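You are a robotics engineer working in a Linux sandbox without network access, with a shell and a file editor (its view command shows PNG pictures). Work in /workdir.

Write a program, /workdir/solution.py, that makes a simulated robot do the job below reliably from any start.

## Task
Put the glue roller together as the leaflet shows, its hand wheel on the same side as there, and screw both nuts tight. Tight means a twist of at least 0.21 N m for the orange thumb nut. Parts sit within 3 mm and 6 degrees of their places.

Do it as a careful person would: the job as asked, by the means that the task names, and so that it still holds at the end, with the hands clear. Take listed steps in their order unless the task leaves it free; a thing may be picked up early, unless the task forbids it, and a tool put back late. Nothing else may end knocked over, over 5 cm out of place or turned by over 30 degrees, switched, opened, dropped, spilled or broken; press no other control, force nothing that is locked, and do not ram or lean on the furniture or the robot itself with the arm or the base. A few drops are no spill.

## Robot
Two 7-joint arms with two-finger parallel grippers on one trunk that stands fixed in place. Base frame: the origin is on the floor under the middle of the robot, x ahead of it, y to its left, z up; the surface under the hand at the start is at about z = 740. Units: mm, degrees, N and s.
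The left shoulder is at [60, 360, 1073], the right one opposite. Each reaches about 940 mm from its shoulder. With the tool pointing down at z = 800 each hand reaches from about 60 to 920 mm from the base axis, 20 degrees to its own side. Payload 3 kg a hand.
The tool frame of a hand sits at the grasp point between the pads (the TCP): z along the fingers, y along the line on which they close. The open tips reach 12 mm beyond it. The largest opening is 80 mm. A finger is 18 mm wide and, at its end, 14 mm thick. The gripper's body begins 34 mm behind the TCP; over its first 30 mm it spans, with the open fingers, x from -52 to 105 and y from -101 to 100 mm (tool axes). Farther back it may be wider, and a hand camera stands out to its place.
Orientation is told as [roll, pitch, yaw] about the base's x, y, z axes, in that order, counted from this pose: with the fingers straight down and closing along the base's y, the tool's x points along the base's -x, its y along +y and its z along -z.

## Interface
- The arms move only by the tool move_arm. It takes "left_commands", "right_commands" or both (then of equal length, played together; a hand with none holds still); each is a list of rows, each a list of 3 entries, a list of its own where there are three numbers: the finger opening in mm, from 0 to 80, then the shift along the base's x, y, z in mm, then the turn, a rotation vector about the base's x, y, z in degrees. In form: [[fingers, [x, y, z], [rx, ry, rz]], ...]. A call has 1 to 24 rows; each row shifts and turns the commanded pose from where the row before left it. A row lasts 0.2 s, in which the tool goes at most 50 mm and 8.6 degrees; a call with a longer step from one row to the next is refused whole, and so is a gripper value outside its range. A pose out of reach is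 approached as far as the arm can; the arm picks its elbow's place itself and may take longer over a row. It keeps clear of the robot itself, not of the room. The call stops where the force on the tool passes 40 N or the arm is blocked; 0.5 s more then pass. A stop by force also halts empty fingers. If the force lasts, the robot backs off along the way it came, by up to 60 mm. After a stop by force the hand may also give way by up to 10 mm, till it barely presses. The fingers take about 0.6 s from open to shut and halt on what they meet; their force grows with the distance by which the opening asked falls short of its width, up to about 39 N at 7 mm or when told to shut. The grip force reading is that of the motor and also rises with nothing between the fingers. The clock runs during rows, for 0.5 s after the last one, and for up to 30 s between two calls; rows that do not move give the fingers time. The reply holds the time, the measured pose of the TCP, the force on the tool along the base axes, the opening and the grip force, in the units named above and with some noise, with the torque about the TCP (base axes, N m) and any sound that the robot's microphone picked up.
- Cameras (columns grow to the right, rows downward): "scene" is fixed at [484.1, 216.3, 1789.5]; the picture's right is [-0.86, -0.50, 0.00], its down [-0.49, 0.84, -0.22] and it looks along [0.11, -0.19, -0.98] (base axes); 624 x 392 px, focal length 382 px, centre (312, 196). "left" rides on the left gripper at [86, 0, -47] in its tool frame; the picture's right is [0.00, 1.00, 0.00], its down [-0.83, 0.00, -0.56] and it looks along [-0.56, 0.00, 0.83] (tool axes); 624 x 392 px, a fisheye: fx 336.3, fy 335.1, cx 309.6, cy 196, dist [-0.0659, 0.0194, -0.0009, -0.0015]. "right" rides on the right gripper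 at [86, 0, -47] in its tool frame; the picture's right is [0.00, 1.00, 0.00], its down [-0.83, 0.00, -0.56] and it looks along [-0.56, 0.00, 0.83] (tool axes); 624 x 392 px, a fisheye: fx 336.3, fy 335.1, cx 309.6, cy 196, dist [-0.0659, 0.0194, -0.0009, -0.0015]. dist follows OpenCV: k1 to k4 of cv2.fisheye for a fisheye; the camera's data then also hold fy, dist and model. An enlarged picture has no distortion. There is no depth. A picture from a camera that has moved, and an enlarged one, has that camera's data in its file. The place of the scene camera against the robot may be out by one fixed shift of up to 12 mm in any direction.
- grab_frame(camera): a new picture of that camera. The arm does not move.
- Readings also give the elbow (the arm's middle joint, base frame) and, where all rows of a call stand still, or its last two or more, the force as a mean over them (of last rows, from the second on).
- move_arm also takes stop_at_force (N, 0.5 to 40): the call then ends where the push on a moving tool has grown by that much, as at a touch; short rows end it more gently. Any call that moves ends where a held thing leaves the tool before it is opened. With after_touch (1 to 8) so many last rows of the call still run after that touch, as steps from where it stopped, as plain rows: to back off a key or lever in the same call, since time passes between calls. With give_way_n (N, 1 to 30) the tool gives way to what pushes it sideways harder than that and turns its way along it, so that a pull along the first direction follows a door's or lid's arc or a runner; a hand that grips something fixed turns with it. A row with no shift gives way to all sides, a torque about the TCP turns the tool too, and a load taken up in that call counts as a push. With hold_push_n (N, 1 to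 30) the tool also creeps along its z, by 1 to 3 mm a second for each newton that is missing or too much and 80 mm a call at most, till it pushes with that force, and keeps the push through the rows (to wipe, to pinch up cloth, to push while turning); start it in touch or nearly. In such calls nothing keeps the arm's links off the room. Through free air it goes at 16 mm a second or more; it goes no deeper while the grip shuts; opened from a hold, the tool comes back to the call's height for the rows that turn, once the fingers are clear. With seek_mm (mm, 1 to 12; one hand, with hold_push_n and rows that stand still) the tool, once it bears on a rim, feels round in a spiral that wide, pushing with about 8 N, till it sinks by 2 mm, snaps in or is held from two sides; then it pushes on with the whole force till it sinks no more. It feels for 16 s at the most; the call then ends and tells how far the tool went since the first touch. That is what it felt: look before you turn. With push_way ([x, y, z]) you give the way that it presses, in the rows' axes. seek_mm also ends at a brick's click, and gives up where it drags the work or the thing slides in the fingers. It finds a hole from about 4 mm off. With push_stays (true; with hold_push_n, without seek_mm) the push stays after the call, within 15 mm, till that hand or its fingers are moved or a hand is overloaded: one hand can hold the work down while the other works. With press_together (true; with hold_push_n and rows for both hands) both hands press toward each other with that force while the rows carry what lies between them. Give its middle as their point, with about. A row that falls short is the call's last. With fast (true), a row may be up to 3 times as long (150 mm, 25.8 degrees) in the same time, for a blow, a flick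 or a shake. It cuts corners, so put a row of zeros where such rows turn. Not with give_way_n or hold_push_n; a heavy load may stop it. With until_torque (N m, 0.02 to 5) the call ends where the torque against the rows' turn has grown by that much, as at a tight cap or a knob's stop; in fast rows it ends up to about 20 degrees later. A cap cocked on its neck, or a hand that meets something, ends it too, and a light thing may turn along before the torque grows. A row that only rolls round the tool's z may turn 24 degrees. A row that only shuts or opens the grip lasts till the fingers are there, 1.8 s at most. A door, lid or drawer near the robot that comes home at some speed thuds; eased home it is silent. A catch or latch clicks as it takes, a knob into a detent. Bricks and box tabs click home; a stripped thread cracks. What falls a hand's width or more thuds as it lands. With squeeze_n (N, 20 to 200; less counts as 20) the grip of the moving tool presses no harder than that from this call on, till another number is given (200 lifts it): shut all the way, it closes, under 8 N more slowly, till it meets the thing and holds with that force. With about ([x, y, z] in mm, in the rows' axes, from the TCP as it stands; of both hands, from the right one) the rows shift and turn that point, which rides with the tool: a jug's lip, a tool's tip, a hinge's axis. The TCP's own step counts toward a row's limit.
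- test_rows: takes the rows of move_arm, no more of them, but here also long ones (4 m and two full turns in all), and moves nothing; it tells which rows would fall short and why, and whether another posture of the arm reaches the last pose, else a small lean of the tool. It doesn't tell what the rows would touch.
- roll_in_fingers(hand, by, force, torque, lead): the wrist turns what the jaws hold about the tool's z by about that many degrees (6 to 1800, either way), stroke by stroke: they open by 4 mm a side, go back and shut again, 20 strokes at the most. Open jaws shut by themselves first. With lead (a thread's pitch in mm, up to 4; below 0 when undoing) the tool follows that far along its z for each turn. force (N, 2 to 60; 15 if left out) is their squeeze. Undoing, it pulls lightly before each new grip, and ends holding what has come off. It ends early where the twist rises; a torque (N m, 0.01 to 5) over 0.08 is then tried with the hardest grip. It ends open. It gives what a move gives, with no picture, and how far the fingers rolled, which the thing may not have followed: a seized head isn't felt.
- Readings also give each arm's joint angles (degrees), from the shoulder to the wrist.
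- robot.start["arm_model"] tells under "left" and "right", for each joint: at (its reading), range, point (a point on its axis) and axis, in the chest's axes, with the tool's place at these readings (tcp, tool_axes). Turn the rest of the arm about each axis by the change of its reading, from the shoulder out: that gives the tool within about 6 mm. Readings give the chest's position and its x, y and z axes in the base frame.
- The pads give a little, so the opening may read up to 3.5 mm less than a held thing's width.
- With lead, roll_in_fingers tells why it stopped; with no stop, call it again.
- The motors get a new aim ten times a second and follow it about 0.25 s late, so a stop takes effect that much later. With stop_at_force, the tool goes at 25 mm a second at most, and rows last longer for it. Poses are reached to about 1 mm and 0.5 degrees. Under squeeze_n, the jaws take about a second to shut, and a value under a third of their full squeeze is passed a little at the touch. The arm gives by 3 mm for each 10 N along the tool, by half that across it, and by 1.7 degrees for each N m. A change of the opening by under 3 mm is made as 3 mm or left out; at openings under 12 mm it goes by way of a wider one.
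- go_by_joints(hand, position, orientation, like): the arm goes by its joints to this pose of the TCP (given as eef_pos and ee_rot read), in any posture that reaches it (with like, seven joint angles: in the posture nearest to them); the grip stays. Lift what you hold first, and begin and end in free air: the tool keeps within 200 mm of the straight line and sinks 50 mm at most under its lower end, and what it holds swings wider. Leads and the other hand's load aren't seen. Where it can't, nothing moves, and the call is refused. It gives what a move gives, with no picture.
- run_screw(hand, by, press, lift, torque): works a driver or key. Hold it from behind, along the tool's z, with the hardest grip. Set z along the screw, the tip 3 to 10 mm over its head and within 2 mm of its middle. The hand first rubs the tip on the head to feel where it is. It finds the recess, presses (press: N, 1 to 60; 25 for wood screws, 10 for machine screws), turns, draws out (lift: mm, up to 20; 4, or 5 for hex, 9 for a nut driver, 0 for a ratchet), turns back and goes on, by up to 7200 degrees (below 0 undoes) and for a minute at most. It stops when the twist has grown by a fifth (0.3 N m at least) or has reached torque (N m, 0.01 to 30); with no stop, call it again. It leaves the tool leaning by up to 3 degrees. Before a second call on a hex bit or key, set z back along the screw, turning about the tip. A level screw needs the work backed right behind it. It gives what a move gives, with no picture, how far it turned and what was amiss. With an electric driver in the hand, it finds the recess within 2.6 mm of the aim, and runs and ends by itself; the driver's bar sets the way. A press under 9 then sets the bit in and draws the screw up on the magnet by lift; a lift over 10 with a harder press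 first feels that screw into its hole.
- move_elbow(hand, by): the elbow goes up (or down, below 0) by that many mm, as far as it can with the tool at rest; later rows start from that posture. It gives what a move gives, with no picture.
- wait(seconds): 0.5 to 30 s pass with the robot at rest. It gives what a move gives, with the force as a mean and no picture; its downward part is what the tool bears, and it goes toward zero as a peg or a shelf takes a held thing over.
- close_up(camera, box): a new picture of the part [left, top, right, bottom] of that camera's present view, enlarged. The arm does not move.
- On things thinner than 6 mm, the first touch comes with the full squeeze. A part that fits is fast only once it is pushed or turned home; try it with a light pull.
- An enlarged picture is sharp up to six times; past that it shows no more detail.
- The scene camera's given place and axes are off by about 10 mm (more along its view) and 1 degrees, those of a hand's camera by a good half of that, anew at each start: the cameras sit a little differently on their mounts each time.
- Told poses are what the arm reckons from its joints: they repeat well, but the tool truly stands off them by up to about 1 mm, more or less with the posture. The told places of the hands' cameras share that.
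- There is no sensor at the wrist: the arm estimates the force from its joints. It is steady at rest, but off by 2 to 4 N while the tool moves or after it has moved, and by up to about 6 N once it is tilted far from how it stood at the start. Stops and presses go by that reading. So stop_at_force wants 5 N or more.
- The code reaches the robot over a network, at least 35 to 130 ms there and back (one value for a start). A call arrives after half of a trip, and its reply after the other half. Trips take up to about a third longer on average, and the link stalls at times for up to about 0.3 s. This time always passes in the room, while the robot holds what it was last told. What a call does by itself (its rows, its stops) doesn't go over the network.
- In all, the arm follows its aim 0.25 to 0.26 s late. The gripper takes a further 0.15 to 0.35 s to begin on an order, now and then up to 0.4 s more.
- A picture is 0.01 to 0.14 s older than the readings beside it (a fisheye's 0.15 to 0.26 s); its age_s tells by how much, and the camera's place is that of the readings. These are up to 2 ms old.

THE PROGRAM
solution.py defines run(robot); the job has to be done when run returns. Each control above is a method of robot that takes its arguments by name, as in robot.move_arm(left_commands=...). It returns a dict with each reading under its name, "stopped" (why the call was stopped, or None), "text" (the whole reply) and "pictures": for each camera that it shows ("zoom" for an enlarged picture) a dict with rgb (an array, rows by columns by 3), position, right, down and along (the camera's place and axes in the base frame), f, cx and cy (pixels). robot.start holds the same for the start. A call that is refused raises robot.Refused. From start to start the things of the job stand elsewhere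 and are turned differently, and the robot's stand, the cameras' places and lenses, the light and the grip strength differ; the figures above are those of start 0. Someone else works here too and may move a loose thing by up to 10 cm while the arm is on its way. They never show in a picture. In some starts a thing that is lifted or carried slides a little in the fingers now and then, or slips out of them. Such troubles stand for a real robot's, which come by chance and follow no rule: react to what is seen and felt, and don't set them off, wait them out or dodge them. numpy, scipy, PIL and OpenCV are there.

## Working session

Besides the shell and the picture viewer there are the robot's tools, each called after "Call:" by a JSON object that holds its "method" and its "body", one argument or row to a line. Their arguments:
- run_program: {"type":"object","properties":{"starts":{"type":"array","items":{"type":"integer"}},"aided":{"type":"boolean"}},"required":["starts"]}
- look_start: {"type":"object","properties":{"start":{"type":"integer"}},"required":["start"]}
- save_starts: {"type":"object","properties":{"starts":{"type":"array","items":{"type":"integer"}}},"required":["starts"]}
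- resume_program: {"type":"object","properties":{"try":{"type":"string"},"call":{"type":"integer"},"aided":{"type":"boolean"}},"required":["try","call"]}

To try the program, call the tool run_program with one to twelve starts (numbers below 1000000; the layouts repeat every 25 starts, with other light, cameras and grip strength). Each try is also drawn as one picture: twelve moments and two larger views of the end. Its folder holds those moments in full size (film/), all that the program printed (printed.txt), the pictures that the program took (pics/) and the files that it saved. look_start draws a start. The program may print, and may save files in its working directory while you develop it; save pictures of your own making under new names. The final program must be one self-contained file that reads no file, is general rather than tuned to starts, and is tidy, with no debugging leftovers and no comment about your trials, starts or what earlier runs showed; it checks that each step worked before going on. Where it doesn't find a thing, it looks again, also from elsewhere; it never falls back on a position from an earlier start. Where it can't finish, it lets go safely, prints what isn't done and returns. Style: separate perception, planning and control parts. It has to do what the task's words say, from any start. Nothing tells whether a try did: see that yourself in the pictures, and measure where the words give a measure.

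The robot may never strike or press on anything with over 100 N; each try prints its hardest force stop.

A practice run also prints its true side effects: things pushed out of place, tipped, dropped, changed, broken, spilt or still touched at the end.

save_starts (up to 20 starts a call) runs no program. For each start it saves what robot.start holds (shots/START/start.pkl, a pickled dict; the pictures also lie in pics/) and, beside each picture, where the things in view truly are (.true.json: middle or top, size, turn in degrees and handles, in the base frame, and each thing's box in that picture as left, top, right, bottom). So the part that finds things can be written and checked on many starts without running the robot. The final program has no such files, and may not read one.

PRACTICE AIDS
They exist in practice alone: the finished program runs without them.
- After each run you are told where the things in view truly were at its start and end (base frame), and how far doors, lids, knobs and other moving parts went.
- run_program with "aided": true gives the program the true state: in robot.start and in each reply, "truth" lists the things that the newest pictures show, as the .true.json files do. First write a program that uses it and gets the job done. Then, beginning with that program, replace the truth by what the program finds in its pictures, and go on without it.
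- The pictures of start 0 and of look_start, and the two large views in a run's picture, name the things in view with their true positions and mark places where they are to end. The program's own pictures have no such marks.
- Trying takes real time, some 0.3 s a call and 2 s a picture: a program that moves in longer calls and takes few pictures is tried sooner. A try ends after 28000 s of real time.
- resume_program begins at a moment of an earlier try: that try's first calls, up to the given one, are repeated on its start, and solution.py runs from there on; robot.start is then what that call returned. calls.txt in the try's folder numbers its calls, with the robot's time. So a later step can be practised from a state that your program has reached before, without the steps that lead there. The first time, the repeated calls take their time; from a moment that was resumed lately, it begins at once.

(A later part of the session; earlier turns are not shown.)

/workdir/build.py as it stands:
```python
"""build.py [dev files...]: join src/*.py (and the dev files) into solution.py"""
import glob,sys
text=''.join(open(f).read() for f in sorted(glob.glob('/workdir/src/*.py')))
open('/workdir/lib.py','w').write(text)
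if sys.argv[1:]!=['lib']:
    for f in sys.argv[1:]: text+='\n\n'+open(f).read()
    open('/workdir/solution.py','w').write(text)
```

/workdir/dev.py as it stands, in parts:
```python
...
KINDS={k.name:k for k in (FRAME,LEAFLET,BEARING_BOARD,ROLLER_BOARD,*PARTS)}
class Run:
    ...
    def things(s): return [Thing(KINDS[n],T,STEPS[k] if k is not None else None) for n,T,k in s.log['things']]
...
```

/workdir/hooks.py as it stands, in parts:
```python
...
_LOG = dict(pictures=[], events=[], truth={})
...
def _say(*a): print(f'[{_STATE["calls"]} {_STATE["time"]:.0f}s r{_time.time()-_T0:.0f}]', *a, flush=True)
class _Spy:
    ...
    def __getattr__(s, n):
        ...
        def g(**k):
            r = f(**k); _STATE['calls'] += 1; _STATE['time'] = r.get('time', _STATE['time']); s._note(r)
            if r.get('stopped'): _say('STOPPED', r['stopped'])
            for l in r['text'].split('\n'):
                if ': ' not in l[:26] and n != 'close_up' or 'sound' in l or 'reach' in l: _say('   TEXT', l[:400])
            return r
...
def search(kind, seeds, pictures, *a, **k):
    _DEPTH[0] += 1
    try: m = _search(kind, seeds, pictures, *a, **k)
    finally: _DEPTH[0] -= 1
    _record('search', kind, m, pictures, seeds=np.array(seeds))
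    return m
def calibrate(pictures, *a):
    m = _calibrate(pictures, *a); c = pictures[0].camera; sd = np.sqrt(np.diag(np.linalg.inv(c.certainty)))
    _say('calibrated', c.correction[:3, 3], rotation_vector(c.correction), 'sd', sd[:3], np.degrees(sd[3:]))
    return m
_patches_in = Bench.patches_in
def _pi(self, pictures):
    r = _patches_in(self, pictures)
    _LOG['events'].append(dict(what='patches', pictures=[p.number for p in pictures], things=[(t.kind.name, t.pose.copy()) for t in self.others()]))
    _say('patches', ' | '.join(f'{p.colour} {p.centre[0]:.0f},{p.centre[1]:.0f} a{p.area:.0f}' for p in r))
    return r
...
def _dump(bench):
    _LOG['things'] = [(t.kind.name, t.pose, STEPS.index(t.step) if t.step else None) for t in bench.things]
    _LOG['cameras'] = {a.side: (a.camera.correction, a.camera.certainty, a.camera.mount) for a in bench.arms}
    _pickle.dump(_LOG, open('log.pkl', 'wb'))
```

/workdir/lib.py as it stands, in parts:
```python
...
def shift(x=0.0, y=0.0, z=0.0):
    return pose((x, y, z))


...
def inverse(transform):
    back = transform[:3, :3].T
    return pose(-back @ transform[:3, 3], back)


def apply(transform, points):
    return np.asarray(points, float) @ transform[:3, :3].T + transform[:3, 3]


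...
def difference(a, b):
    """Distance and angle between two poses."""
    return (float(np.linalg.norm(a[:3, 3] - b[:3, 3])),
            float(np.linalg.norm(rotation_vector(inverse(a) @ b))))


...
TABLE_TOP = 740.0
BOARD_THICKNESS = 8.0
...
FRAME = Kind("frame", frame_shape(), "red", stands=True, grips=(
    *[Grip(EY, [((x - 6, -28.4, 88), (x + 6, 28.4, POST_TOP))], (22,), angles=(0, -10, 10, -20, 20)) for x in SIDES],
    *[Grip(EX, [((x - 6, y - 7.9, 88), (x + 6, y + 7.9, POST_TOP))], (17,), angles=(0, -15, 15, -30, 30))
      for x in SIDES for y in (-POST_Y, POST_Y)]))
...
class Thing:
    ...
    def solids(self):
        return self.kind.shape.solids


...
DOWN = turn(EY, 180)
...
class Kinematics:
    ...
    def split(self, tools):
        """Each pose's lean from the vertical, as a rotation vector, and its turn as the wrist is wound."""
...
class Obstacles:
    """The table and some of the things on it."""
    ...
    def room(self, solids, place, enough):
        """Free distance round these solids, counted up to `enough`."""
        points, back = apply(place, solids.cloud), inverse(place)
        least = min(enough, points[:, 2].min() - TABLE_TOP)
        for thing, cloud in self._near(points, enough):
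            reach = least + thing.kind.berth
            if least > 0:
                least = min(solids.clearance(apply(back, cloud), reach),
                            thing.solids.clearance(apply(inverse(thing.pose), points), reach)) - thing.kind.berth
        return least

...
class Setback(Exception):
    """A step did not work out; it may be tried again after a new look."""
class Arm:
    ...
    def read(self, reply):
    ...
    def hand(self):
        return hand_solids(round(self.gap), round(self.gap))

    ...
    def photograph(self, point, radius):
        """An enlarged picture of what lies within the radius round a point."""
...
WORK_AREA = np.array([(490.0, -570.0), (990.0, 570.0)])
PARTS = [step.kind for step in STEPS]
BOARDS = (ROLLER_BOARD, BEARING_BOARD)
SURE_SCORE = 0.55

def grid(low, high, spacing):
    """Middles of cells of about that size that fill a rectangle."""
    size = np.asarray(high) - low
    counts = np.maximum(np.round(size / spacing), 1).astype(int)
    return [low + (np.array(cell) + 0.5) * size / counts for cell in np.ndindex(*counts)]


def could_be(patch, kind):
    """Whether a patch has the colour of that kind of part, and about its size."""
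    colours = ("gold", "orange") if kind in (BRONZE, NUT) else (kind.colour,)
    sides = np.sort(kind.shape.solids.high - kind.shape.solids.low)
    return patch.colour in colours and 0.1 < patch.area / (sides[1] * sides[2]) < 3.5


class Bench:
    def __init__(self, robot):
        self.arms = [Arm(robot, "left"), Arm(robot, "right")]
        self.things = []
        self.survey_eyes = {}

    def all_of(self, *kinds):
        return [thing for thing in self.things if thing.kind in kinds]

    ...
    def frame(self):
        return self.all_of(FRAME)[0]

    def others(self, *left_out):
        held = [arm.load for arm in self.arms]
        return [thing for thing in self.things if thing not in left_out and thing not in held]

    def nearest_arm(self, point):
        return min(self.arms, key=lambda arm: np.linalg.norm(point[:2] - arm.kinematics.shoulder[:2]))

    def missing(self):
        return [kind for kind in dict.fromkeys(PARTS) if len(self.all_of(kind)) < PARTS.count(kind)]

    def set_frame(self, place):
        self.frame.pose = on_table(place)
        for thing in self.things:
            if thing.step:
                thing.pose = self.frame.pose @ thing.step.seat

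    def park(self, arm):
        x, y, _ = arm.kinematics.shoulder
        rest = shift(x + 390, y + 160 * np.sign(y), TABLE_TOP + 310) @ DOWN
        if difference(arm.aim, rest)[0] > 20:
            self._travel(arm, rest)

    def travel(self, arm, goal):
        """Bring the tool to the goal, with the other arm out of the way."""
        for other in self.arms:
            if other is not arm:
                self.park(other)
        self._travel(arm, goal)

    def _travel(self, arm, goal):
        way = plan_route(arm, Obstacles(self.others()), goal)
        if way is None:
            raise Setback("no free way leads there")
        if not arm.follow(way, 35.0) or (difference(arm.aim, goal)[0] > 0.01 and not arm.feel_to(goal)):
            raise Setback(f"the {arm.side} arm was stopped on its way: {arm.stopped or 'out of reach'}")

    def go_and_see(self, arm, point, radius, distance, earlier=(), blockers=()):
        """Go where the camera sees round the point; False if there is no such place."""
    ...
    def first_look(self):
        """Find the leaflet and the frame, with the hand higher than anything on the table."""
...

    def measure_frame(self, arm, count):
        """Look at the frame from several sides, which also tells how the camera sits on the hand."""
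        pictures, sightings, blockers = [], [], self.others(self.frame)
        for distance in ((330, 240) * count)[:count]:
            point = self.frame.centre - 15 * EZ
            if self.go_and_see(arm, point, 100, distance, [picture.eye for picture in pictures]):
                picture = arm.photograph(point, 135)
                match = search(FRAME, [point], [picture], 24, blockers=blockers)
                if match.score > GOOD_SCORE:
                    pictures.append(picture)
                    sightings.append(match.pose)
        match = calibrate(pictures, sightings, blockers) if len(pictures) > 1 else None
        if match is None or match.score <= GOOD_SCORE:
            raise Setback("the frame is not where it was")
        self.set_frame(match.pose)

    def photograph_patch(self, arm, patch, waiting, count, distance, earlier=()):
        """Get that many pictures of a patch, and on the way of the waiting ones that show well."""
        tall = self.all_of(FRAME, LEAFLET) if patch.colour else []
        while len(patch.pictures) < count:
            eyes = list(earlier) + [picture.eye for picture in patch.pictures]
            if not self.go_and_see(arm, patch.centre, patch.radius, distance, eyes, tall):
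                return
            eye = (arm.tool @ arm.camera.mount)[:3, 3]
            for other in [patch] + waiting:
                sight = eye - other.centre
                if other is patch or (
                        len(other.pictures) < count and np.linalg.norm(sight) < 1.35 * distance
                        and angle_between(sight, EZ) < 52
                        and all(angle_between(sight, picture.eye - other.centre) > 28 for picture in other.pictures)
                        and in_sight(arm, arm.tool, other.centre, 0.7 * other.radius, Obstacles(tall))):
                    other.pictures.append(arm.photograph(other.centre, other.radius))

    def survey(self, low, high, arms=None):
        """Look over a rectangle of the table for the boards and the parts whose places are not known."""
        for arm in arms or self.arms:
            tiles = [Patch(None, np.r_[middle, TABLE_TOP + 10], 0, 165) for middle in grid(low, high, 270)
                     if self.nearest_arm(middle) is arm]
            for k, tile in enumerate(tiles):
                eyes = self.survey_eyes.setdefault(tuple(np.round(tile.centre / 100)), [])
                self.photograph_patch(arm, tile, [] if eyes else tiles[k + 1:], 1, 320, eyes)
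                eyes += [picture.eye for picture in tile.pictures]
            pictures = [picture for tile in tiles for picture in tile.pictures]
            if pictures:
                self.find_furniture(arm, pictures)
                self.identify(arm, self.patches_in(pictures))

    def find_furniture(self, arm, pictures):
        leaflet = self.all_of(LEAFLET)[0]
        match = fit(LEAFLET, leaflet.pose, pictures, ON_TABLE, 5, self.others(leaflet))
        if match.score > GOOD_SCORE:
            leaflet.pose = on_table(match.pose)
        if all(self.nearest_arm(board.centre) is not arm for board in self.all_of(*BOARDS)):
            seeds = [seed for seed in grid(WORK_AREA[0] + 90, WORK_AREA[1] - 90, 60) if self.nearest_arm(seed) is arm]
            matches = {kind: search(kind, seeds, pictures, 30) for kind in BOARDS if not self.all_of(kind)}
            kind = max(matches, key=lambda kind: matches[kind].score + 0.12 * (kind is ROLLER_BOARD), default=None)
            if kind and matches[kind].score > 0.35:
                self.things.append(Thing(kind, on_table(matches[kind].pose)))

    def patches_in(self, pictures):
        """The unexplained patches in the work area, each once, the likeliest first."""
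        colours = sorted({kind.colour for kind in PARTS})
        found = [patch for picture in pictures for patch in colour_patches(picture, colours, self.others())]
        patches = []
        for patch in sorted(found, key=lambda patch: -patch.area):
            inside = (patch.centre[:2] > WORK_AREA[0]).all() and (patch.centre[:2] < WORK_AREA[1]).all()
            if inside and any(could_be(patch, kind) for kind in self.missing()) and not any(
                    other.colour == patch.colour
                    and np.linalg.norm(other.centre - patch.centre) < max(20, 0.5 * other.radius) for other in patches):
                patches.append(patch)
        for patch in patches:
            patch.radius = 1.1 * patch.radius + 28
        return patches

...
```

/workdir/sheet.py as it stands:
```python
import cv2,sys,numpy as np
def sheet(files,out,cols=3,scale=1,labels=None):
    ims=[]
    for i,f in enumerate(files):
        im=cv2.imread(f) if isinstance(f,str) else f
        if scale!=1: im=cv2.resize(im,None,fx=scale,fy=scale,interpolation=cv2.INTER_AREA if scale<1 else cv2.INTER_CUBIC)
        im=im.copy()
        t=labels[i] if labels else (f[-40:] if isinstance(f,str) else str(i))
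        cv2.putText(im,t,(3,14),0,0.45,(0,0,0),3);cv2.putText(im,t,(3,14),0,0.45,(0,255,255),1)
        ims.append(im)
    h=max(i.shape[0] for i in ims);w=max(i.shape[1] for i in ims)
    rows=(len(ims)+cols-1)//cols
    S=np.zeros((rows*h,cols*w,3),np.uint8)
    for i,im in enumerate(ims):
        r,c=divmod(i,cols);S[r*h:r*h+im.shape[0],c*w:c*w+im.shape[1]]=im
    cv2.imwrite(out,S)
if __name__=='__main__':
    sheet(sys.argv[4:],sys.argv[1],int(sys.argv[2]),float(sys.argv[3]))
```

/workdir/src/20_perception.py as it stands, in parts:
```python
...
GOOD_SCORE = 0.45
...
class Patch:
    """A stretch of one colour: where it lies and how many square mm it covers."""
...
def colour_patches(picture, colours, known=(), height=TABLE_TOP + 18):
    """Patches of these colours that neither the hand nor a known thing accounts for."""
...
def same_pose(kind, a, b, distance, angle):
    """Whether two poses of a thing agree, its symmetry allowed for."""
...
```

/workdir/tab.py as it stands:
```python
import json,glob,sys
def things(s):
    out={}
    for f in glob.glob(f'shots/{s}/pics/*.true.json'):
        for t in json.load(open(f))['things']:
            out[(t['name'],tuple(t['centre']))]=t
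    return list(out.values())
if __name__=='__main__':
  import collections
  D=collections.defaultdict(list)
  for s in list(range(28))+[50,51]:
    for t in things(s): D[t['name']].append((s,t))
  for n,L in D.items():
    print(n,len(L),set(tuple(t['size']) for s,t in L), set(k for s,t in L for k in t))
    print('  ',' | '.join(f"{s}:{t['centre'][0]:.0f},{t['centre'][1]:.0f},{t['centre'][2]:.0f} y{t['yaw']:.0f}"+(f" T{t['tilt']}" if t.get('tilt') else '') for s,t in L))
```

```bash
cd /workdir; cut -c1-330 runs/010_start5/printed.txt | grep -v '^ *$'
```

```text
[1 2s r0]    TEXT right joints allow a turn about the tool's z of: [150.0, -230.0]
[2 4s r1]    TEXT left joints allow a turn about the tool's z of: [240.0, -80.0]
[3 4s r2]   search frame p[0] 0.80 seen 1.00 tint 0.87 [754.59 -21.49 734.98] [  -0.57    0.08 -114.05] 
[3 4s r3]   search leaflet p[0] 0.69 seen 0.96 tint 0.87 [863.78  17.39 735.26] [ -0.14  -0.14 -90.15] 
[4 7s r3]    TEXT left joints allow a turn about the tool's z of: [240.0, -110.0]
[5 7s r4]   search frame p[1] 0.77 seen 1.00 tint 0.90 [753.53 -20.77 737.14] [  -0.51    0.39 -114.1 ] 
[6 11s r5]    TEXT left joints allow a turn about the tool's z of: [130.0, -220.0]
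[7 11s r6]   search frame p[2] 0.77 seen 1.00 tint 0.77 [760.9  -21.16 737.85] [   0.67    0.58 -113.9 ] 
[8 17s r7]    TEXT left joints allow a turn about the tool's z of: [300.0, -50.0]
[9 17s r8]   search frame p[3] 0.78 seen 1.00 tint 0.83 [751.98 -25.68 735.63] [  -0.58   -0.23 -114.3 ] 
[10 22s r10]    TEXT left joints allow a turn about the tool's z of: [130.0, -220.0]
[11 25s r11]    TEXT left joints allow a turn about the tool's z of: [50.0, -290.0]
[12 25s r12]   search frame p[4] 0.76 seen 1.00 tint 1.00 [760.27 -26.6  737.69] [   0.64   -0.19 -113.94] 
[13 30s r13]    TEXT left joints allow a turn about the tool's z of: [180.0, -180.0]
[14 30s r14]   search frame p[5] 0.72 seen 1.00 tint 0.87 [759.05 -18.56 735.89] [  -0.04    0.7  -113.96] 
[14 30s r14]   fit frame p[1, 2, 3, 4, 5] 0.76 seen 1.00 tint 0.90 [757.02 -23.87 739.98] [   0.06    0.1  -114.29] moved [ 0.17 -0.11 -0.02] [ 0.06  0.1  -0.37]
[14 30s r14] calibrated [ 0.72  2.22 -0.56] [-0.57 -0.45 -0.04] sd [0.59 0.32 0.37] [0.03 0.14 0.19]
[15 33s r15]    TEXT left joints allow a turn about the tool's z of: [150.0, -180.0]
[18 36s r17]    TEXT left joints allow a turn about the tool's z of: [120.0, -210.0]
[20 36s r19]   fit leaflet p[6, 8, 7, 9] 0.78 seen 0.15 tint 0.92 [865.62  12.87 739.85] [ -0.06   0.14 -89.62] moved [ 4.52  1.86 -0.15] [-0.06  0.14  0.53]
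[20 36s r20]   search roller board p[6, 8, 7, 9] 0.75 seen 0.57 tint 1.00 [700.23 254.8  739.5 ] [  0.05   0.03 -89.21] 
[20 36s r21]   search bearing board p[6, 8, 7, 9] 0.80 seen 0.54 tint 1.00 [700.32 254.94 739.6 ] [ 0.02 -0.02 90.76] 
[20 36s r21] patches grey 910,285 a7116 | gold 551,199 a5299 | green 708,268 a4211 | gold 957,-428 a4157 | grey 921,-489 a2111 | grey 839,-178 a960 | gold 942,-313 a956 | grey 492,564 a620 | grey 708,321 a289 | grey 800,255 a277 | grey 844,-272 a237 | grey 500,540 a226 | grey 825,-140 a135
[21 42s r23]    TEXT left joints allow a turn about the tool's z of: [150.0, -210.0]
[26 48s r27]    TEXT left joints allow a turn about the tool's z of: [320.0, -40.0]
[30 48s r31]   search steel roller p[10, 14] 0.33 seen 1.00 tint 0.77 [860.28 283.35 768.72] [0.   2.34 5.62] 
[30 48s r33]   search feed table p[10, 14] 0.39 seen 1.00 tint 0.67 [879.93 277.82 774.96] [ 112.78    7.53 -168.33] 
[31 55s r34]    TEXT left joints allow a turn about the tool's z of: [290.0, -30.0]
[33 60s r36]    TEXT left joints allow a turn about the tool's z of: [120.0, -210.0]
[34 60s r38]   search glue trough p[18, 19] 0.90 seen 1.00 tint 0.92 [554.42 198.35 746.13] [-7.05 -2.44 72.97] 
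[34 60s r39]   search rubber roller p[11, 15] 0.71 seen 0.97 tint 0.97 [702.31 264.15 770.72] [ 0.   -0.42 90.55] 
[35 67s r40]    TEXT left joints allow a turn about the tool's z of: [140.0, -230.0]
[39 72s r43]    TEXT left joints allow a turn about the tool's z of: [310.0, -50.0]
[40 73s r44]    TEXT left joints allow a turn about the tool's z of: [320.0, -40.0]
[44 73s r47]   search nylon bearing p[20, 23] 0.75 seen 1.00 tint 0.97 [ 845.67 -178.27  753.3 ] [  -2.15  -80.02 -178.01] 
[44 73s r47]   search bridge bar p[20, 23] 0.41 seen 0.91 tint 1.00 [ 862.22 -159.86  766.54] [ 26.13 -41.03 143.29] 
[44 73s r49]   search feed table p[20, 23] 0.35 seen 0.80 tint 0.80 [ 842.43 -178.86  794.25] [ 171.85  -46.66 -168.8 ] 
[45 82s r51]    TEXT left joints allow a turn about the tool's z of: [310.0, -50.0]
[46 84s r51]    TEXT left joints allow a turn about the tool's z of: [300.0, -70.0]
[49 90s r54]    TEXT left joints allow a turn about the tool's z of: [120.0, -240.0]
[51 90s r56]   search nylon bearing p[27, 29] 0.12 seen 1.00 tint 1.00 [472.4  567.77 770.27] [20.4   9.32  0.18] 
[51 90s r56]   search bridge bar p[27, 29] 0.31 seen 1.00 tint 1.00 [476.88 556.2  762.93] [-48.32 -75.73  49.25] 
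[51 90s r58]   search feed table p[27, 29] 0.25 seen 0.93 tint 0.75 [491.3  583.37 777.04] [-80.44 -14.76  87.64] 
[51 90s r59]   search nylon bearing p[13, 17] 0.22 seen 0.97 tint 0.95 [820.47 273.87 765.36] [  9.66 -31.38  89.05] 
[51 90s r59]   search bridge bar p[13, 17] 0.25 seen 0.96 tint 0.70 [819.96 269.26 762.87] [ -4.97 -66.19  98.13] 
[51 90s r60]   search nylon bearing p[21, 25] 0.23 seen 1.00 tint 0.40 [ 839.43 -287.54  758.24] [  89.36  -80.43 -179.81] 
[51 90s r61]   search bridge bar p[21, 25] 0.57 seen 0.93 tint 0.86 [ 848.63 -303.62  747.23] [0.78 0.19 0.56] 
[51 90s r61]   search nylon bearing p[28, 30] 0.13 seen 1.00 tint 0.70 [480.34 536.33 765.67] [  57.06  -67.56 -145.28] 
[51 90s r62]   search bridge bar p[28, 30] 0.25 seen 0.96 tint 0.65 [487.57 534.12 772.08] [ 80.28 -21.35  79.31] 
[51 90s r63]   search bridge bar p[22, 26] 0.56 seen 0.71 tint 0.59 [ 842.16 -151.27  770.74] [ 55.05 -34.25  15.76] 
[52 101s r65]    TEXT left joints allow a turn about the tool's z of: [240.0, -130.0]
[53 106s r66]    TEXT right joints allow a turn about the tool's z of: [90.0, -260.0]
[54 106s r67]   search frame p[31] 0.76 seen 1.00 tint 0.90 [758.55 -25.22 739.74] [   0.     -0.21 -114.31] 
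[55 111s r68]    TEXT right joints allow a turn about the tool's z of: [220.0, -130.0]
[56 111s r69]   search frame p[32] 0.71 seen 1.00 tint 1.00 [758.3  -21.39 739.5 ] [   0.68    0.39 -114.19] 
[57 117s r70]    TEXT right joints allow a turn about the tool's z of: [40.0, -300.0]
[58 118s r71]    TEXT right joints allow a turn about the tool's z of: [30.0, -320.0]
[59 118s r72]   search frame p[33] 0.73 seen 1.00 tint 0.90 [756.9  -24.41 739.  ] [  -0.32   -0.14 -114.27] 
[60 123s r73]    TEXT right joints allow a turn about the tool's z of: [180.0, -210.0]
[61 123s r74]   search frame p[34] 0.76 seen 1.00 tint 1.00 [759.58 -23.01 741.02] [   0.35    0.06 -114.59] 
[62 128s r75]    TEXT right joints allow a turn about the tool's z of: [300.0, -50.0]
[63 128s r76]   search frame p[35] 0.74 seen 1.00 tint 0.97 [754.99 -22.74 737.62] [  -0.2     0.37 -114.5 ] 
[63 128s r76]   fit frame p[31, 32, 33, 34, 35] 0.73 seen 1.00 tint 0.97 [757.27 -23.48 739.88] [   0.01    0.13 -114.56] moved [-0.23  0.03 -0.12] [0.01 0.13 0.4 ]
[63 128s r76] calibrated [ 0.02 -1.6  -1.42] [-0.12  0.22  0.36] sd [0.61 0.31 0.38] [0.03 0.13 0.19]
[64 133s r77]    TEXT right joints allow a turn about the tool's z of: [290.0, -70.0]
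[66 136s r79]    TEXT right joints allow a turn about the tool's z of: [260.0, -90.0]
[68 141s r81]    TEXT right joints allow a turn about the tool's z of: [170.0, -170.0]
[70 144s r82]    TEXT right joints allow a turn about the tool's z of: [130.0, -220.0]
[71 144s r83]   fit leaflet p[36, 37, 38, 39] 0.86 seen 0.10 tint 0.62 [866.73  12.94 739.83] [ -0.13   0.08 -89.84] moved [-0.07  1.11 -0.17] [-0.13  0.08 -0.22]
[71 144s r84]   search bearing board p[36, 37, 38, 39] 0.86 seen 0.42 tint 1.00 [ 694.4  -290.78  740.02] [-0.06 -0.03 89.59] 
[71 144s r84] patches grey 956,-551 a14537 | grey 628,-261 a5437 | gold 952,-298 a2379 | grey 787,-245 a1630 | grey 701,-324 a925 | blue 783,-321 a880 | grey 788,-268 a863 | blue 682,-366 a778 | orange 622,-339 a722 | orange 578,-424 a671 | gold 738,-216 a615 | gold 750,-384 a567 | grey 778,-311 a218 | grey 723,-324 a212
[72 150s r85]    TEXT right joints allow a turn about the tool's z of: [160.0, -190.0]
[75 153s r87]    TEXT right joints allow a turn about the tool's z of: [50.0, -300.0]
[76 153s r89]   search steel roller p[40, 42] 0.15 seen 1.00 tint 0.75 [ 986.58 -547.17  803.54] [  0.    19.39 173.43] 
[76 153s r91]   search feed table p[40, 42] 0.45 seen 1.00 tint 0.83 [ 945.75 -575.39  811.25] [ 168.99  -69.04 -166.86] 
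[77 160s r92]    TEXT right joints allow a turn about the tool's z of: [40.0, -290.0]
[89 166s r99]    TEXT right joints allow a turn about the tool's z of: [220.0, -120.0]
[98 166s r105]   search steel roller p[43, 54] 0.16 seen 0.81 tint 0.80 [ 629.26 -267.77  762.82] [-0.   -2.29  0.87] 
[98 166s r106]   search feed table p[43, 54] 0.80 seen 0.92 tint 1.00 [ 618.65 -262.65  747.85] [ 0.19 -0.25  2.01] 
[99 172s r107]    TEXT right joints allow a turn about the tool's z of: [190.0, -160.0]
[101 176s r109]    TEXT right joints allow a turn about the tool's z of: [60.0, -290.0]
[103 176s r111]   search bronze bearing p[63, 64] 0.30 seen 1.00 tint 0.98 [ 939.57 -304.32  760.08] [ 74.25 -45.48  75.81] 
[103 176s r112]   search thumb nut p[63, 64] 0.24 seen 1.00 tint 0.00 [ 945.87 -286.55  750.23] [ 48.61  -0.22 119.3 ] 
[103 176s r112]   search steel roller p[44, 55] 0.16 seen 0.83 tint 0.37 [ 822.69 -211.04  781.97] [   0.    -28.27 -143.31] 
[103 176s r113]   search nylon bearing p[44, 55] 0.68 seen 1.00 tint 0.58 [ 781.91 -261.28  769.29] [-0.04 -0.15 89.48] 
[103 176s r114]   search blue cap p[46, 57] 0.85 seen 0.86 tint 1.00 [ 781.28 -323.34  756.06] [-0.09 -0.05 89.4 ] 
[104 184s r115]    TEXT right joints allow a turn about the tool's z of: [210.0, -130.0]
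[106 184s r117]   search blue cap p[48, 66] 0.81 seen 0.85 tint 1.00 [ 681.97 -366.49  755.68] [  0.01  -0.21 -15.4 ] 
[106 184s r118]   search bronze bearing p[49, 59] 0.15 seen 0.85 tint 0.00 [ 618.21 -341.95  759.84] [ 89.29  -0.12 104.23] 
[106 184s r118]   search thumb nut p[49, 59] 0.81 seen 1.00 tint 1.00 [ 623.   -340.5   747.52] [-0.04  0.05 74.19] 
[106 184s r119]   search bronze bearing p[50, 67] 0.25 seen 1.00 tint 0.00 [ 583.96 -408.01  765.79] [-163.19  -40.39   67.42] 
[106 184s r119]   search thumb nut p[50, 67] 0.76 seen 0.94 tint 1.00 [ 575.34 -415.44  747.06] [ 27.36 -42.98  52.09] 
[106 184s r120]   search bronze bearing p[51, 60] 0.82 seen 0.86 tint 0.77 [ 738.52 -217.47  756.6 ] [ 0.37  0.12 17.67] 
[106 184s r121]   search bronze bearing p[41, 65] 0.74 seen 0.82 tint 0.84 [ 750.45 -383.36  755.39] [   0.32   -0.27 -169.77] 
[106 184s r121] second pass ['steel roller']
[107 192s r123]    TEXT right joints allow a turn about the tool's z of: [120.0, -200.0]
[109 195s r125]    TEXT right joints allow a turn about the tool's z of: [90.0, -230.0]
[111 199s r127]    TEXT right joints allow a turn about the tool's z of: [60.0, -280.0]
[113 204s r129]    TEXT right joints allow a turn about the tool's z of: [220.0, -130.0]
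[114 206s r130]    TEXT right joints allow a turn about the tool's z of: [240.0, -120.0]
[115 206s r131]   fit leaflet p[68, 69, 70, 71] 0.72 seen 0.14 tint 0.94 [867.9   12.18 740.49] [  0.21   0.15 -89.95] moved [0.77 1.17 0.49] [ 0.21  0.15 -0.11]
[115 206s r131] patches grey 757,-566 a26470
[116 210s r132]    TEXT right joints allow a turn about the tool's z of: [250.0, -100.0]
[118 215s r134]    TEXT right joints allow a turn about the tool's z of: [80.0, -280.0]
[119 215s r135]   search steel roller p[72, 73] 0.19 seen 1.00 tint 0.08 [ 784.88 -551.79  802.47] [  0.    16.02 -82.16] 
[120 219s r136]    TEXT right joints allow a turn about the tool's z of: [150.0, -230.0]
[121 224s r137]    TEXT left joints allow a turn about the tool's z of: [270.0, -90.0]
[123 227s r139]    TEXT left joints allow a turn about the tool's z of: [280.0, -70.0]
[125 230s r141]    TEXT left joints allow a turn about the tool's z of: [300.0, -60.0]
[127 234s r143]    TEXT left joints allow a turn about the tool's z of: [270.0, -70.0]
[128 234s r144]   fit leaflet p[74, 75, 76, 77] 0.84 seen 0.10 tint 0.71 [867.5   11.53 740.5 ] [  0.21   0.28 -89.44] moved [ 0.65 -0.4   0.5 ] [0.21 0.28 0.51]
[128 234s r144] patches grey 871,283 a5986
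[129 236s r145]    TEXT left joints allow a turn about the tool's z of: [240.0, -110.0]
[131 241s r148]    TEXT left joints allow a turn about the tool's z of: [100.0, -260.0]
[132 241s r149]   search steel roller p[78, 79] 0.57 seen 1.00 tint 0.85 [850.24 282.16 768.77] [0.   2.22 5.79] 
[132 241s r149] missing [] 18 pictures 80
```

```bash
cd /workdir; python3 - <<'EOF'
p='src/50_survey.py'
s=open(p).read()
a=s.index('def could_be');b=s.index('class Bench')
s=s[:a]+'''def oddness(patch, kind):
    """How unlike that kind of part a patch is: 0 at best, inf for the wrong colour."""
    sides = np.sort(kind.shape.solids.high - kind.shape.solids.low)
    usual = sides[1] * sides[2] * (0.6 if kind.rolls else 0.9)
    if patch.colour == kind.colour or {patch.colour, kind.colour} == {"gold", "orange"}:
        return abs(np.log(patch.area / usual)) + (patch.colour != kind.colour)
    return np.inf


'''+s[b:]
a=s.index('    def measure_frame');b=s.index('    def photograph_patch')
s=s[:a]+'''    def measure_frame(self, arm, count):
        """Look at the frame from several sides, which also tells how the camera sits on the hand."""
        pictures, sightings, blockers = [], [], self.others(self.frame)
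        views = itertools.cycle([((0, -18, 50), 135, 320), ((-45, 0, 85), 90, 175), ((45, 0, 85), 90, 175)])
        for spot, radius, distance in itertools.islice(views, count):
            point = apply(self.frame.pose, spot)
            if self.go_and_see(arm, point, 0.7 * radius, distance, [picture.eye for picture in pictures]):
                picture = arm.photograph(point, radius)
                match = search(FRAME, [self.frame.centre], [picture], 18, blockers=blockers)
                if match.score > GOOD_SCORE and same_pose(FRAME, match.pose, self.frame.pose, 30, 15):
                    pictures.append(picture)
                    sightings.append(match.pose)
        match = calibrate(pictures, sightings, blockers) if len(pictures) > 1 else None
        if match is None or match.score <= GOOD_SCORE:
            raise Setback("the frame is not where it was")
        self.set_frame(match.pose)

'''+s[b:]
a=s.index('    def survey');b=s.index('    def find_furniture')
s=s[:a]+'''    def look_over(self, arm, low, high):
        """Look over this arm's share of a rectangle of the table; give the unexplained patches in it."""
        tiles = [Patch(None, np.r_[middle, TABLE_TOP + 10], 0, 165) for middle in grid(low, high, 270)
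                 if self.nearest_arm(middle) is arm]
        for k, tile in enumerate(tiles):
            eyes = self.survey_eyes.setdefault(tuple(np.round(tile.centre / 100)), [])
            self.photograph_patch(arm, tile, [] if eyes else tiles[k + 1:], 1, 320, eyes)
            eyes += [picture.eye for picture in tile.pictures]
        tiles = [tile for tile in tiles if tile.pictures]
        if tiles:
            self.find_furniture(arm, [tile.pictures[0] for tile in tiles])
        return self.patches_in(tiles)

'''+s[b:]
a=s.index('    def patches_in');
s=s[:a]+'''    def patches_in(self, tiles):
        colours = sorted({kind.colour for kind in PARTS})
        return [patch for tile in tiles for patch in colour_patches(tile.pictures[0], colours, self.others())
                if np.abs(patch.centre - tile.centre).max() < tile.radius
                and (patch.centre[:2] > WORK_AREA[0]).all() and (patch.centre[:2] < WORK_AREA[1]).all()]

    def explained(self, patch):
        return any(thing.solids.distance(apply(inverse(thing.pose), patch.centre[None]))[0] < 10
                   or np.linalg.norm(thing.centre - patch.centre) < 18
                   for thing in self.all_of(*PARTS) if thing in self.others())

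    def identify(self, found):
        """Find out which missing parts the patches are, the likeliest ones first."""
        patches = []
        for patch in sorted(found, key=lambda patch: -patch.area):
            if not any(other.colour == patch.colour and np.linalg.norm(other.centre - patch.centre) < 20
                       for other in patches):
                patch.radius = 1.15 * patch.radius + 30
                patches.append(patch)

        def least_oddness(patch):
            return min([oddness(patch, kind) for kind in self.missing()], default=np.inf)

        for limit in (0.7, MOST_ODDNESS):
            for arm in sorted(self.arms, key=self.is_parked):
                while mine := sorted([patch for patch in patches if least_oddness(patch) < limit
                                      and self.nearest_arm(patch.centre) is arm and not self.explained(patch)],
                                     key=lambda patch: (-len(patch.pictures), least_oddness(patch))):
                    patches.remove(mine[0])
                    self.photograph_patch(arm, mine[0], mine[1:], 2, 290)
                    self.recognise(arm, mine[0])
                    mine[0].pictures.clear()

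    def recognise(self, arm, patch):
        """Note the missing part that a patch turns out to be; a doubtful one gets a second look."""
        kinds = [kind for kind in self.missing() if oddness(patch, kind) < MOST_ODDNESS]
        for second_look in (False, True):
            if len(patch.pictures) < 2:
                return
            matches = {kind: search(kind, [patch.centre], patch.pictures, 56 if kind.rolls else 24,
                                    (0, 7, 14) if kind.rolls else (0, BOARD_THICKNESS), self.others())
                       for kind in kinds}
            kinds = sorted((kind for kind in kinds if matches[kind].score > 0.35 and matches[kind].tint > 0.15),
                           key=lambda kind: -matches[kind].score)
            for kind in kinds:
                match = matches[kind]
                rests = abs(Obstacles(self.others()).room(kind.shape.solids, match.pose, 5)) < 3
                if rests and match.seen > (0.3 if second_look else 0.6) and match.score > (
                        SURE_SCORE - 0.08 * (second_look + kind.rolls)):
                    self.things.append(Thing(kind, match.pose))
                    return
            if not kinds or second_look:
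                return
            eyes = [picture.eye for picture in patch.pictures]
            centre = apply(matches[kinds[0]].pose, kinds[0].shape.centre)
            patch = Patch(patch.colour, centre, patch.area, kinds[0].shape.radius + 25)
            self.photograph_patch(arm, patch, [], 2, 250, eyes)
'''
s=s.replace('SURE_SCORE = 0.55','SURE_SCORE = 0.63\nMOST_ODDNESS = 2.0')
a=s.index('    def park');b=s.index('    def travel')
s=s[:a]+'''    @staticmethod
    def rest_pose(arm):
        x, y, _ = arm.kinematics.shoulder
        return shift(x + 390, y + 160 * np.sign(y), TABLE_TOP + 310) @ DOWN

    def is_parked(self, arm):
        return difference(arm.aim, self.rest_pose(arm))[0] < 20

    def park(self, arm):
        if not self.is_parked(arm):
            self._travel(arm, self.rest_pose(arm))

'''+s[b:]
open(p,'w').write(s)
p='src/30_planning.py'
s=open(p).read()
s=s.replace('''            reach = least + thing.kind.berth
            if least > 0:''','''            reach = least + thing.kind.berth
            if least > -3:''')
open(p,'w').write(s)
p='hooks.py'
s=open(p).read()
s=s.replace("""                if ': ' not in l[:26] and n != 'close_up' or 'sound' in l or 'reach' in l:""","""                if 'joints allow' in l or not l.strip(): continue
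                if ': ' not in l[:26] and n != 'close_up' or 'sound' in l or 'reach' in l:""")
s=s.replace('''def _pi(self, pictures):
    r = _patches_in(self, pictures)
''','''def _pi(self, tiles):
    r = _patches_in(self, tiles); pictures = [t.pictures[0] for t in tiles]
''')
open(p,'w').write(s)
EOF
cat > ex_survey.py <<'EOF'
def run(robot):
    bench = Bench(_Spy(robot))
    try:
        bench.first_look()
        patches = []
        for arm in bench.arms:
            bench.measure_frame(arm, 6)
            patches += bench.look_over(arm, *WORK_AREA)
        bench.identify(patches)
        for again in range(2):
          if bench.missing():
            _say('second pass', [k.name for k in bench.missing()])
            for arm in bench.arms[::-1]:
                if bench.missing(): bench.identify(bench.look_over(arm, *WORK_AREA))
    except Exception:
        _tb.print_exc(file=_sys.stdout)
    _dump(bench)
    print(' ' * 2000)
    _say('missing', [k.name for k in bench.missing()], len(bench.things), 'pictures', len(_LOG['pictures']))
EOF
python3 build.py hooks.py ex_survey.py; ./py -c "import solution"
```

```text
(no output)
```

Call:
{"method": "run_program", "body": {
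  "starts": [10,23,0]
}}

```text
start 10: the program ran to its end; ended at 170 s after 84 calls; force stops 0; side effects: none; picture: runs/011_start10/film.png
truly, at the start (base frame, mm): glue roller frame middle [746.0, -38.0, 804.0], turned -93.0 degrees; glue trough middle [621.0, 350.0, 763.0], turned -135.0 degrees; steel glue roller middle [805.0, 252.0, 778.0], turned -94.0 degrees; rubber pressure roller middle [718.0, 270.0, 772.0], turned -94.0 degrees; bronze bottom bearing middle [684.0, -249.0, 757.0], turned 119.0 degrees; tall nylon bearing middle [857.0, -61.0, 761.0], turned 43.0 degrees; blue cap bearing middle [857.0, -248.0, 750.0], turned 4.0 degrees; bridge bar middle [729.0, -322.0, 752.0], turned -123.0 degrees; bronze bottom bearing middle [566.0, -344.0, 753.0], turned -167.0 degrees; tall nylon bearing middle [778.0, -247.0, 769.0], turned -143.0 degrees; blue cap bearing middle [878.0, -353.0, 749.0], turned 76.0 degrees; bridge bar middle [713.0, -383.0, 752.0], turned -90.0 degrees; feed table middle [620.0, -228.0, 760.0], turned -90.0 degrees; orange thumb nut middle [620.0, -330.0, 756.0], turned -90.0 degrees; orange thumb nut middle [597.0, -423.0, 752.0], turned -16.0 degrees; roller board middle [715.0, 260.0, 761.0], turned -94.0 degrees
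truly, at the end (base frame, mm): glue roller frame middle [746.0, -38.0, 804.0], turned -93.0 degrees; glue trough middle [621.0, 350.0, 763.0], turned -135.0 degrees; steel glue roller middle [805.0, 252.0, 778.0], turned -94.0 degrees; rubber pressure roller middle [718.0, 270.0, 772.0], turned -94.0 degrees; bronze bottom bearing middle [684.0, -249.0, 757.0], turned 119.0 degrees; tall nylon bearing middle [857.0, -61.0, 761.0], turned 43.0 degrees; blue cap bearing middle [857.0, -248.0, 750.0], turned 4.0 degrees; bridge bar middle [729.0, -322.0, 752.0], turned -123.0 degrees; bronze bottom bearing middle [566.0, -344.0, 753.0], turned -167.0 degrees; tall nylon bearing middle [778.0, -247.0, 769.0], turned -143.0 degrees; blue cap bearing middle [878.0, -353.0, 749.0], turned 76.0 degrees; bridge bar middle [713.0, -383.0, 752.0], turned -90.0 degrees; feed table middle [620.0, -228.0, 760.0], turned -90.0 degrees; orange thumb nut middle [620.0, -330.0, 756.0], turned -90.0 degrees; orange thumb nut middle [597.0, -423.0, 752.0], turned -16.0 degrees
tion.py", line 1311, in travel
    self.park(other)
    ~~~~~~~~~^^^^^^^
  File "solution.py", line 1305, in park
    self._travel(arm, self.rest_pose(arm))
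    ~~~~~~~~~~~~^^^^^^^^^^^^^^^^^^^^^^^^^^
  File "solution.py", line 1319, in _travel
    raise Setback(f"the {arm.side} arm was stopped on its way: {arm.stopped or 'out of reach'}")
<run_path>.Setback: the right arm was stopped on its way: out of reach
                                                                                                                                                                                                                                                                                                                                                                                                                                                                                                                                                                                                                                                                                                                                                                                                                                                                                                                                                                                                                                                                                                                                                                                                                                                                                                                                                                                                                                                                                                                                                                                                                                                                                                                                                                                                                                                                                                                                                                                                                                                                                
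[84 170s r128] missing ['glue trough', 'steel roller', 'rubber roller'] 15 pictures 47

start 23: the program ran to its end; ended at 147 s after 70 calls; force stops 0; side effects: none; picture: runs/011_start23/film.png
truly, at the start (base frame, mm): glue roller frame middle [774.0, -14.0, 804.0], turned -78.0 degrees; glue trough middle [611.0, 223.0, 763.0], turned 115.0 degrees; steel glue roller middle [860.0, 277.0, 769.0], turned -21.0 degrees; rubber pressure roller middle [705.0, 259.0, 772.0], turned -88.0 degrees; bronze bottom bearing middle [756.0, -422.0, 755.0], turned 45.0 degrees; tall nylon bearing middle [810.0, -133.0, 755.0], turned -71.0 degrees; blue cap bearing middle [869.0, -313.0, 749.0], turned 91.0 degrees; bridge bar middle [756.0, -259.0, 752.0], turned 6.0 degrees; bronze bottom bearing middle [713.0, -318.0, 757.0], turned 5.0 degrees; tall nylon bearing middle [887.0, -366.0, 761.0], turned -92.0 degrees; blue cap bearing middle [833.0, -249.0, 757.0], turned 159.0 degrees; bridge bar middle [681.0, -374.0, 752.0], turned -77.0 degrees; feed table middle [628.0, -197.0, 760.0], turned 101.0 degrees; orange thumb nut middle [587.0, -328.0, 756.0], turned 167.0 degrees; orange thumb nut middle [557.0, -414.0, 748.0], turned -65.0 degrees; roller board middle [704.0, 249.0, 761.0], turned -88.0 degrees
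truly, at the end (base frame, mm): glue roller frame middle [774.0, -14.0, 804.0], turned -78.0 degrees; glue trough middle [611.0, 223.0, 763.0], turned 115.0 degrees; steel glue roller middle [860.0, 277.0, 769.0], turned -21.0 degrees; rubber pressure roller middle [705.0, 259.0, 772.0], turned -88.0 degrees; bronze bottom bearing middle [756.0, -422.0, 755.0], turned 45.0 degrees; tall nylon bearing middle [810.0, -133.0, 755.0], turned -71.0 degrees; blue cap bearing middle [869.0, -313.0, 749.0], turned 91.0 degrees; bridge bar middle [756.0, -259.0, 752.0], turned 6.0 degrees; bronze bottom bearing middle [713.0, -318.0, 757.0], turned 5.0 degrees; tall nylon bearing middle [887.0, -366.0, 761.0], turned -92.0 degrees; blue cap bearing middle [833.0, -249.0, 757.0], turned 159.0 degrees; bridge bar middle [681.0, -374.0, 752.0], turned -77.0 degrees; feed table middle [628.0, -197.0, 760.0], turned 101.0 degrees; orange thumb nut middle [587.0, -328.0, 756.0], turned 167.0 degrees; orange thumb nut middle [557.0, -414.0, 748.0], turned -65.0 degrees; bearing board middle [708.0, -290.0, 744.0], turned -90.0 degrees
    ~~~~~~~~~~~^^^^^^^^^^^
  File "solution.py", line 1312, in travel
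    self._travel(arm, goal)
    ~~~~~~~~~~~~^^^^^^^^^^^
  File "solution.py", line 1319, in _travel
    raise Setback(f"the {arm.side} arm was stopped on its way: {arm.stopped or 'out of reach'}")
<run_path>.Setback: the right arm was stopped on its way: out of reach
                                                                                                                                                                                                                                                                                                                                                                                                                                                                                                                                                                                                                                                                                                                                                                                                                                                                                                                                                                                                                                                                                                                                                                                                                                                                                                                                                                                                                                                                                                                                                                                                                                                                                                                                                                                                                                                                                                                                                                                                                                                                                
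[70 147s r105] missing ['glue trough', 'bronze bearing', 'steel roller', 'nylon bearing', 'rubber roller', 'blue cap', 'bridge bar', 'feed table'] 7 pictures 37

start 0: the program ran to its end; ended at 237 s after 113 calls; force stops 0; side effects: none; picture: runs/011_start0/film.png
truly, at the start (base frame, mm): glue roller frame middle [750.0, 80.0, 804.0], turned 106.0 degrees; glue trough middle [589.0, 364.0, 763.0], turned 46.0 degrees; steel glue roller middle [798.0, 347.0, 778.0], turned -90.0 degrees; rubber pressure roller middle [710.0, 360.0, 772.0], turned -90.0 degrees; bronze bottom bearing middle [795.0, -346.0, 749.0], turned 30.0 degrees; tall nylon bearing middle [855.0, -112.0, 761.0], turned 15.0 degrees; blue cap bearing middle [849.0, -179.0, 754.0], turned 83.0 degrees; bridge bar middle [673.0, -254.0, 752.0], turned -155.0 degrees; bronze bottom bearing middle [721.0, -202.0, 757.0], turned 172.0 degrees; tall nylon bearing middle [603.0, -304.0, 769.0], turned -13.0 degrees; blue cap bearing middle [789.0, -241.0, 757.0], turned 167.0 degrees; bridge bar middle [880.0, -255.0, 744.0], turned -157.0 degrees; feed table middle [597.0, -102.0, 760.0], turned 26.0 degrees; orange thumb nut middle [733.0, -266.0, 756.0], turned 134.0 degrees; orange thumb nut middle [547.0, -202.0, 748.0], turned 146.0 degrees; bearing board middle [708.0, -190.0, 744.0], turned -90.0 degrees
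truly, at the end (base frame, mm): glue roller frame middle [750.0, 80.0, 804.0], turned 106.0 degrees; glue trough middle [589.0, 364.0, 763.0], turned 46.0 degrees; steel glue roller middle [798.0, 347.0, 778.0], turned -90.0 degrees; rubber pressure roller middle [710.0, 360.0, 772.0], turned -90.0 degrees; bronze bottom bearing middle [795.0, -346.0, 749.0], turned 30.0 degrees; tall nylon bearing middle [855.0, -112.0, 761.0], turned 15.0 degrees; blue cap bearing middle [849.0, -179.0, 754.0], turned 83.0 degrees; bridge bar middle [673.0, -254.0, 752.0], turned -155.0 degrees; bronze bottom bearing middle [721.0, -202.0, 757.0], turned 172.0 degrees; tall nylon bearing middle [603.0, -304.0, 769.0], turned -13.0 degrees; blue cap bearing middle [789.0, -241.0, 757.0], turned 167.0 degrees; bridge bar middle [880.0, -255.0, 744.0], turned -157.0 degrees; feed table middle [597.0, -102.0, 760.0], turned 26.0 degrees; orange thumb nut middle [733.0, -266.0, 756.0], turned 134.0 degrees; orange thumb nut middle [547.0, -202.0, 748.0], turned 146.0 degrees; roller board middle [708.0, 350.0, 761.0], turned -90.0 degrees
teel roller p[53, 54] 0.11 seen 1.00 tint 0.38 [ 975.97 -536.8   816.26] [ 0.   22.31 35.79] 
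[107 225s r166]   search glue trough p[55, 57] 0.85 seen 1.00 tint 0.83 [588.44 363.12 748.57] [  -0.11   -0.24 -133.73] 
[109 228s r169]   search rubber roller p[56, 58] 0.71 seen 0.95 tint 0.92 [710.1  359.23 771.39] [  0.     0.02 -90.28] 
[113 237s r175]   search steel roller p[59, 60] 0.63 seen 1.00 tint 0.75 [797.45 359.65 776.9 ] [  0.     0.05 -90.32] 
                                                                                                                                                                                                                                                                                                                                                                                                                                                                                                                                                                                                                                                                                                                                                                                                                                                                                                                                                                                                                                                                                                                                                                                                                                                                                                                                                                                                                                                                                                                                                                                                                                                                                                                                                                                                                                                                                                                                                                                                                                                                                
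[113 237s r175] missing [] 18 pictures 61
```

```bash
cd /workdir; cat > cmp.py <<'EOF'
from dev import *
from tab import things
NAMES={'glue roller frame':'frame','steel glue roller':'steel roller','rubber pressure roller':'rubber roller','bronze bottom bearing':'bronze bearing','tall nylon bearing':'nylon bearing','blue cap bearing':'blue cap','orange thumb nut':'thumb nut'}
def truth(start): return [(NAMES.get(t['name'],t['name']),np.array(t['centre']),t) for t in things(start%25)]
if __name__=='__main__':
  for a in sys.argv[1:]:
    r=Run(a);T=truth(r.start);out=[]
    for th in r.things():
        c=[(np.linalg.norm(x-th.centre),x) for n,x,t in T if n==th.kind.name]
        if c:
            d,x=min(c,key=lambda v:v[0])
            if d>2.2:out.append(f'{th.kind.name} {th.centre} off {th.centre-x}')
    good=[];bad=[]
    for e in r.events:
        if e['what']=='search' and KINDS[e['kind']] in PARTS:
            c=apply(e['pose'],KINDS[e['kind']].shape.centre);ok=any(n==e['kind'] and np.linalg.norm(x-c)<3.5 for n,x,t in T)
            (good if ok else bad).append((e['score'],e['kind'][:3],e['pictures'][0]))
    f=lambda L:' '.join(f'{k}{s:.2f}@{p}' for s,k,p in L)
    print(r.dir.split('/')[-1],len(r.things()),'pics',len(r.files),'| low true',f(sorted(good)[:3]),'| high false',f(sorted(bad)[::-1][:3]),'|',out)
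EOF
./py cmp.py 011 012 013; grep -h calibrated runs/01[123]*/printed.txt
```

```text
011_start23 7 pics 37 | low true thu0.79@23 thu0.81@21 bri0.96@25 | high false fee0.85@29 bri0.47@29 bri0.43@22 | []
[16 39s r24] calibrated [ 1.7  -0.52  1.26] [-0.04  0.05  0.61] sd [0.53 0.3  0.36] [0.03 0.13 0.18]
[40 98s r60] calibrated [ 8.18  0.56 -8.72] [-0.04  0.26 -0.9 ] sd [0.39 0.29 0.37] [0.03 0.1  0.14]
[16 36s r24] calibrated [2.79 1.55 5.93] [-0.28 -0.01 -0.11] sd [0.48 0.29 0.37] [0.03 0.11 0.17]
[37 85s r53] calibrated [4.28 2.6  3.03] [ 0.29 -0.34  0.53] sd [0.49 0.29 0.36] [0.03 0.12 0.17]
[16 37s r24] calibrated [  5.93  -4.31 -11.7 ] [ 0.25 -0.21 -0.02] sd [0.51 0.28 0.38] [0.03 0.11 0.17]
[38 87s r53] calibrated [-1.87  1.94 -8.89] [-0.03 -0.05  0.97] sd [0.52 0.29 0.39] [0.03 0.12 0.18]Traceback (most recent call last):
  File "/workdir/cmp.py", line 7, in <module>
    r=Run(a);T=truth(r.start);out=[]
  File "/workdir/dev.py", line 17, in __init__
    s.dir=sorted(glob.glob(f'/workdir/runs/{name}*'))[-1] if not str(name).startswith('/') else name
          ~~~~~~~~~~~~~~~~~~~~~~~~~~~~~~~~~~~~~~~~~~~^^^^
IndexError: list index out of range
```

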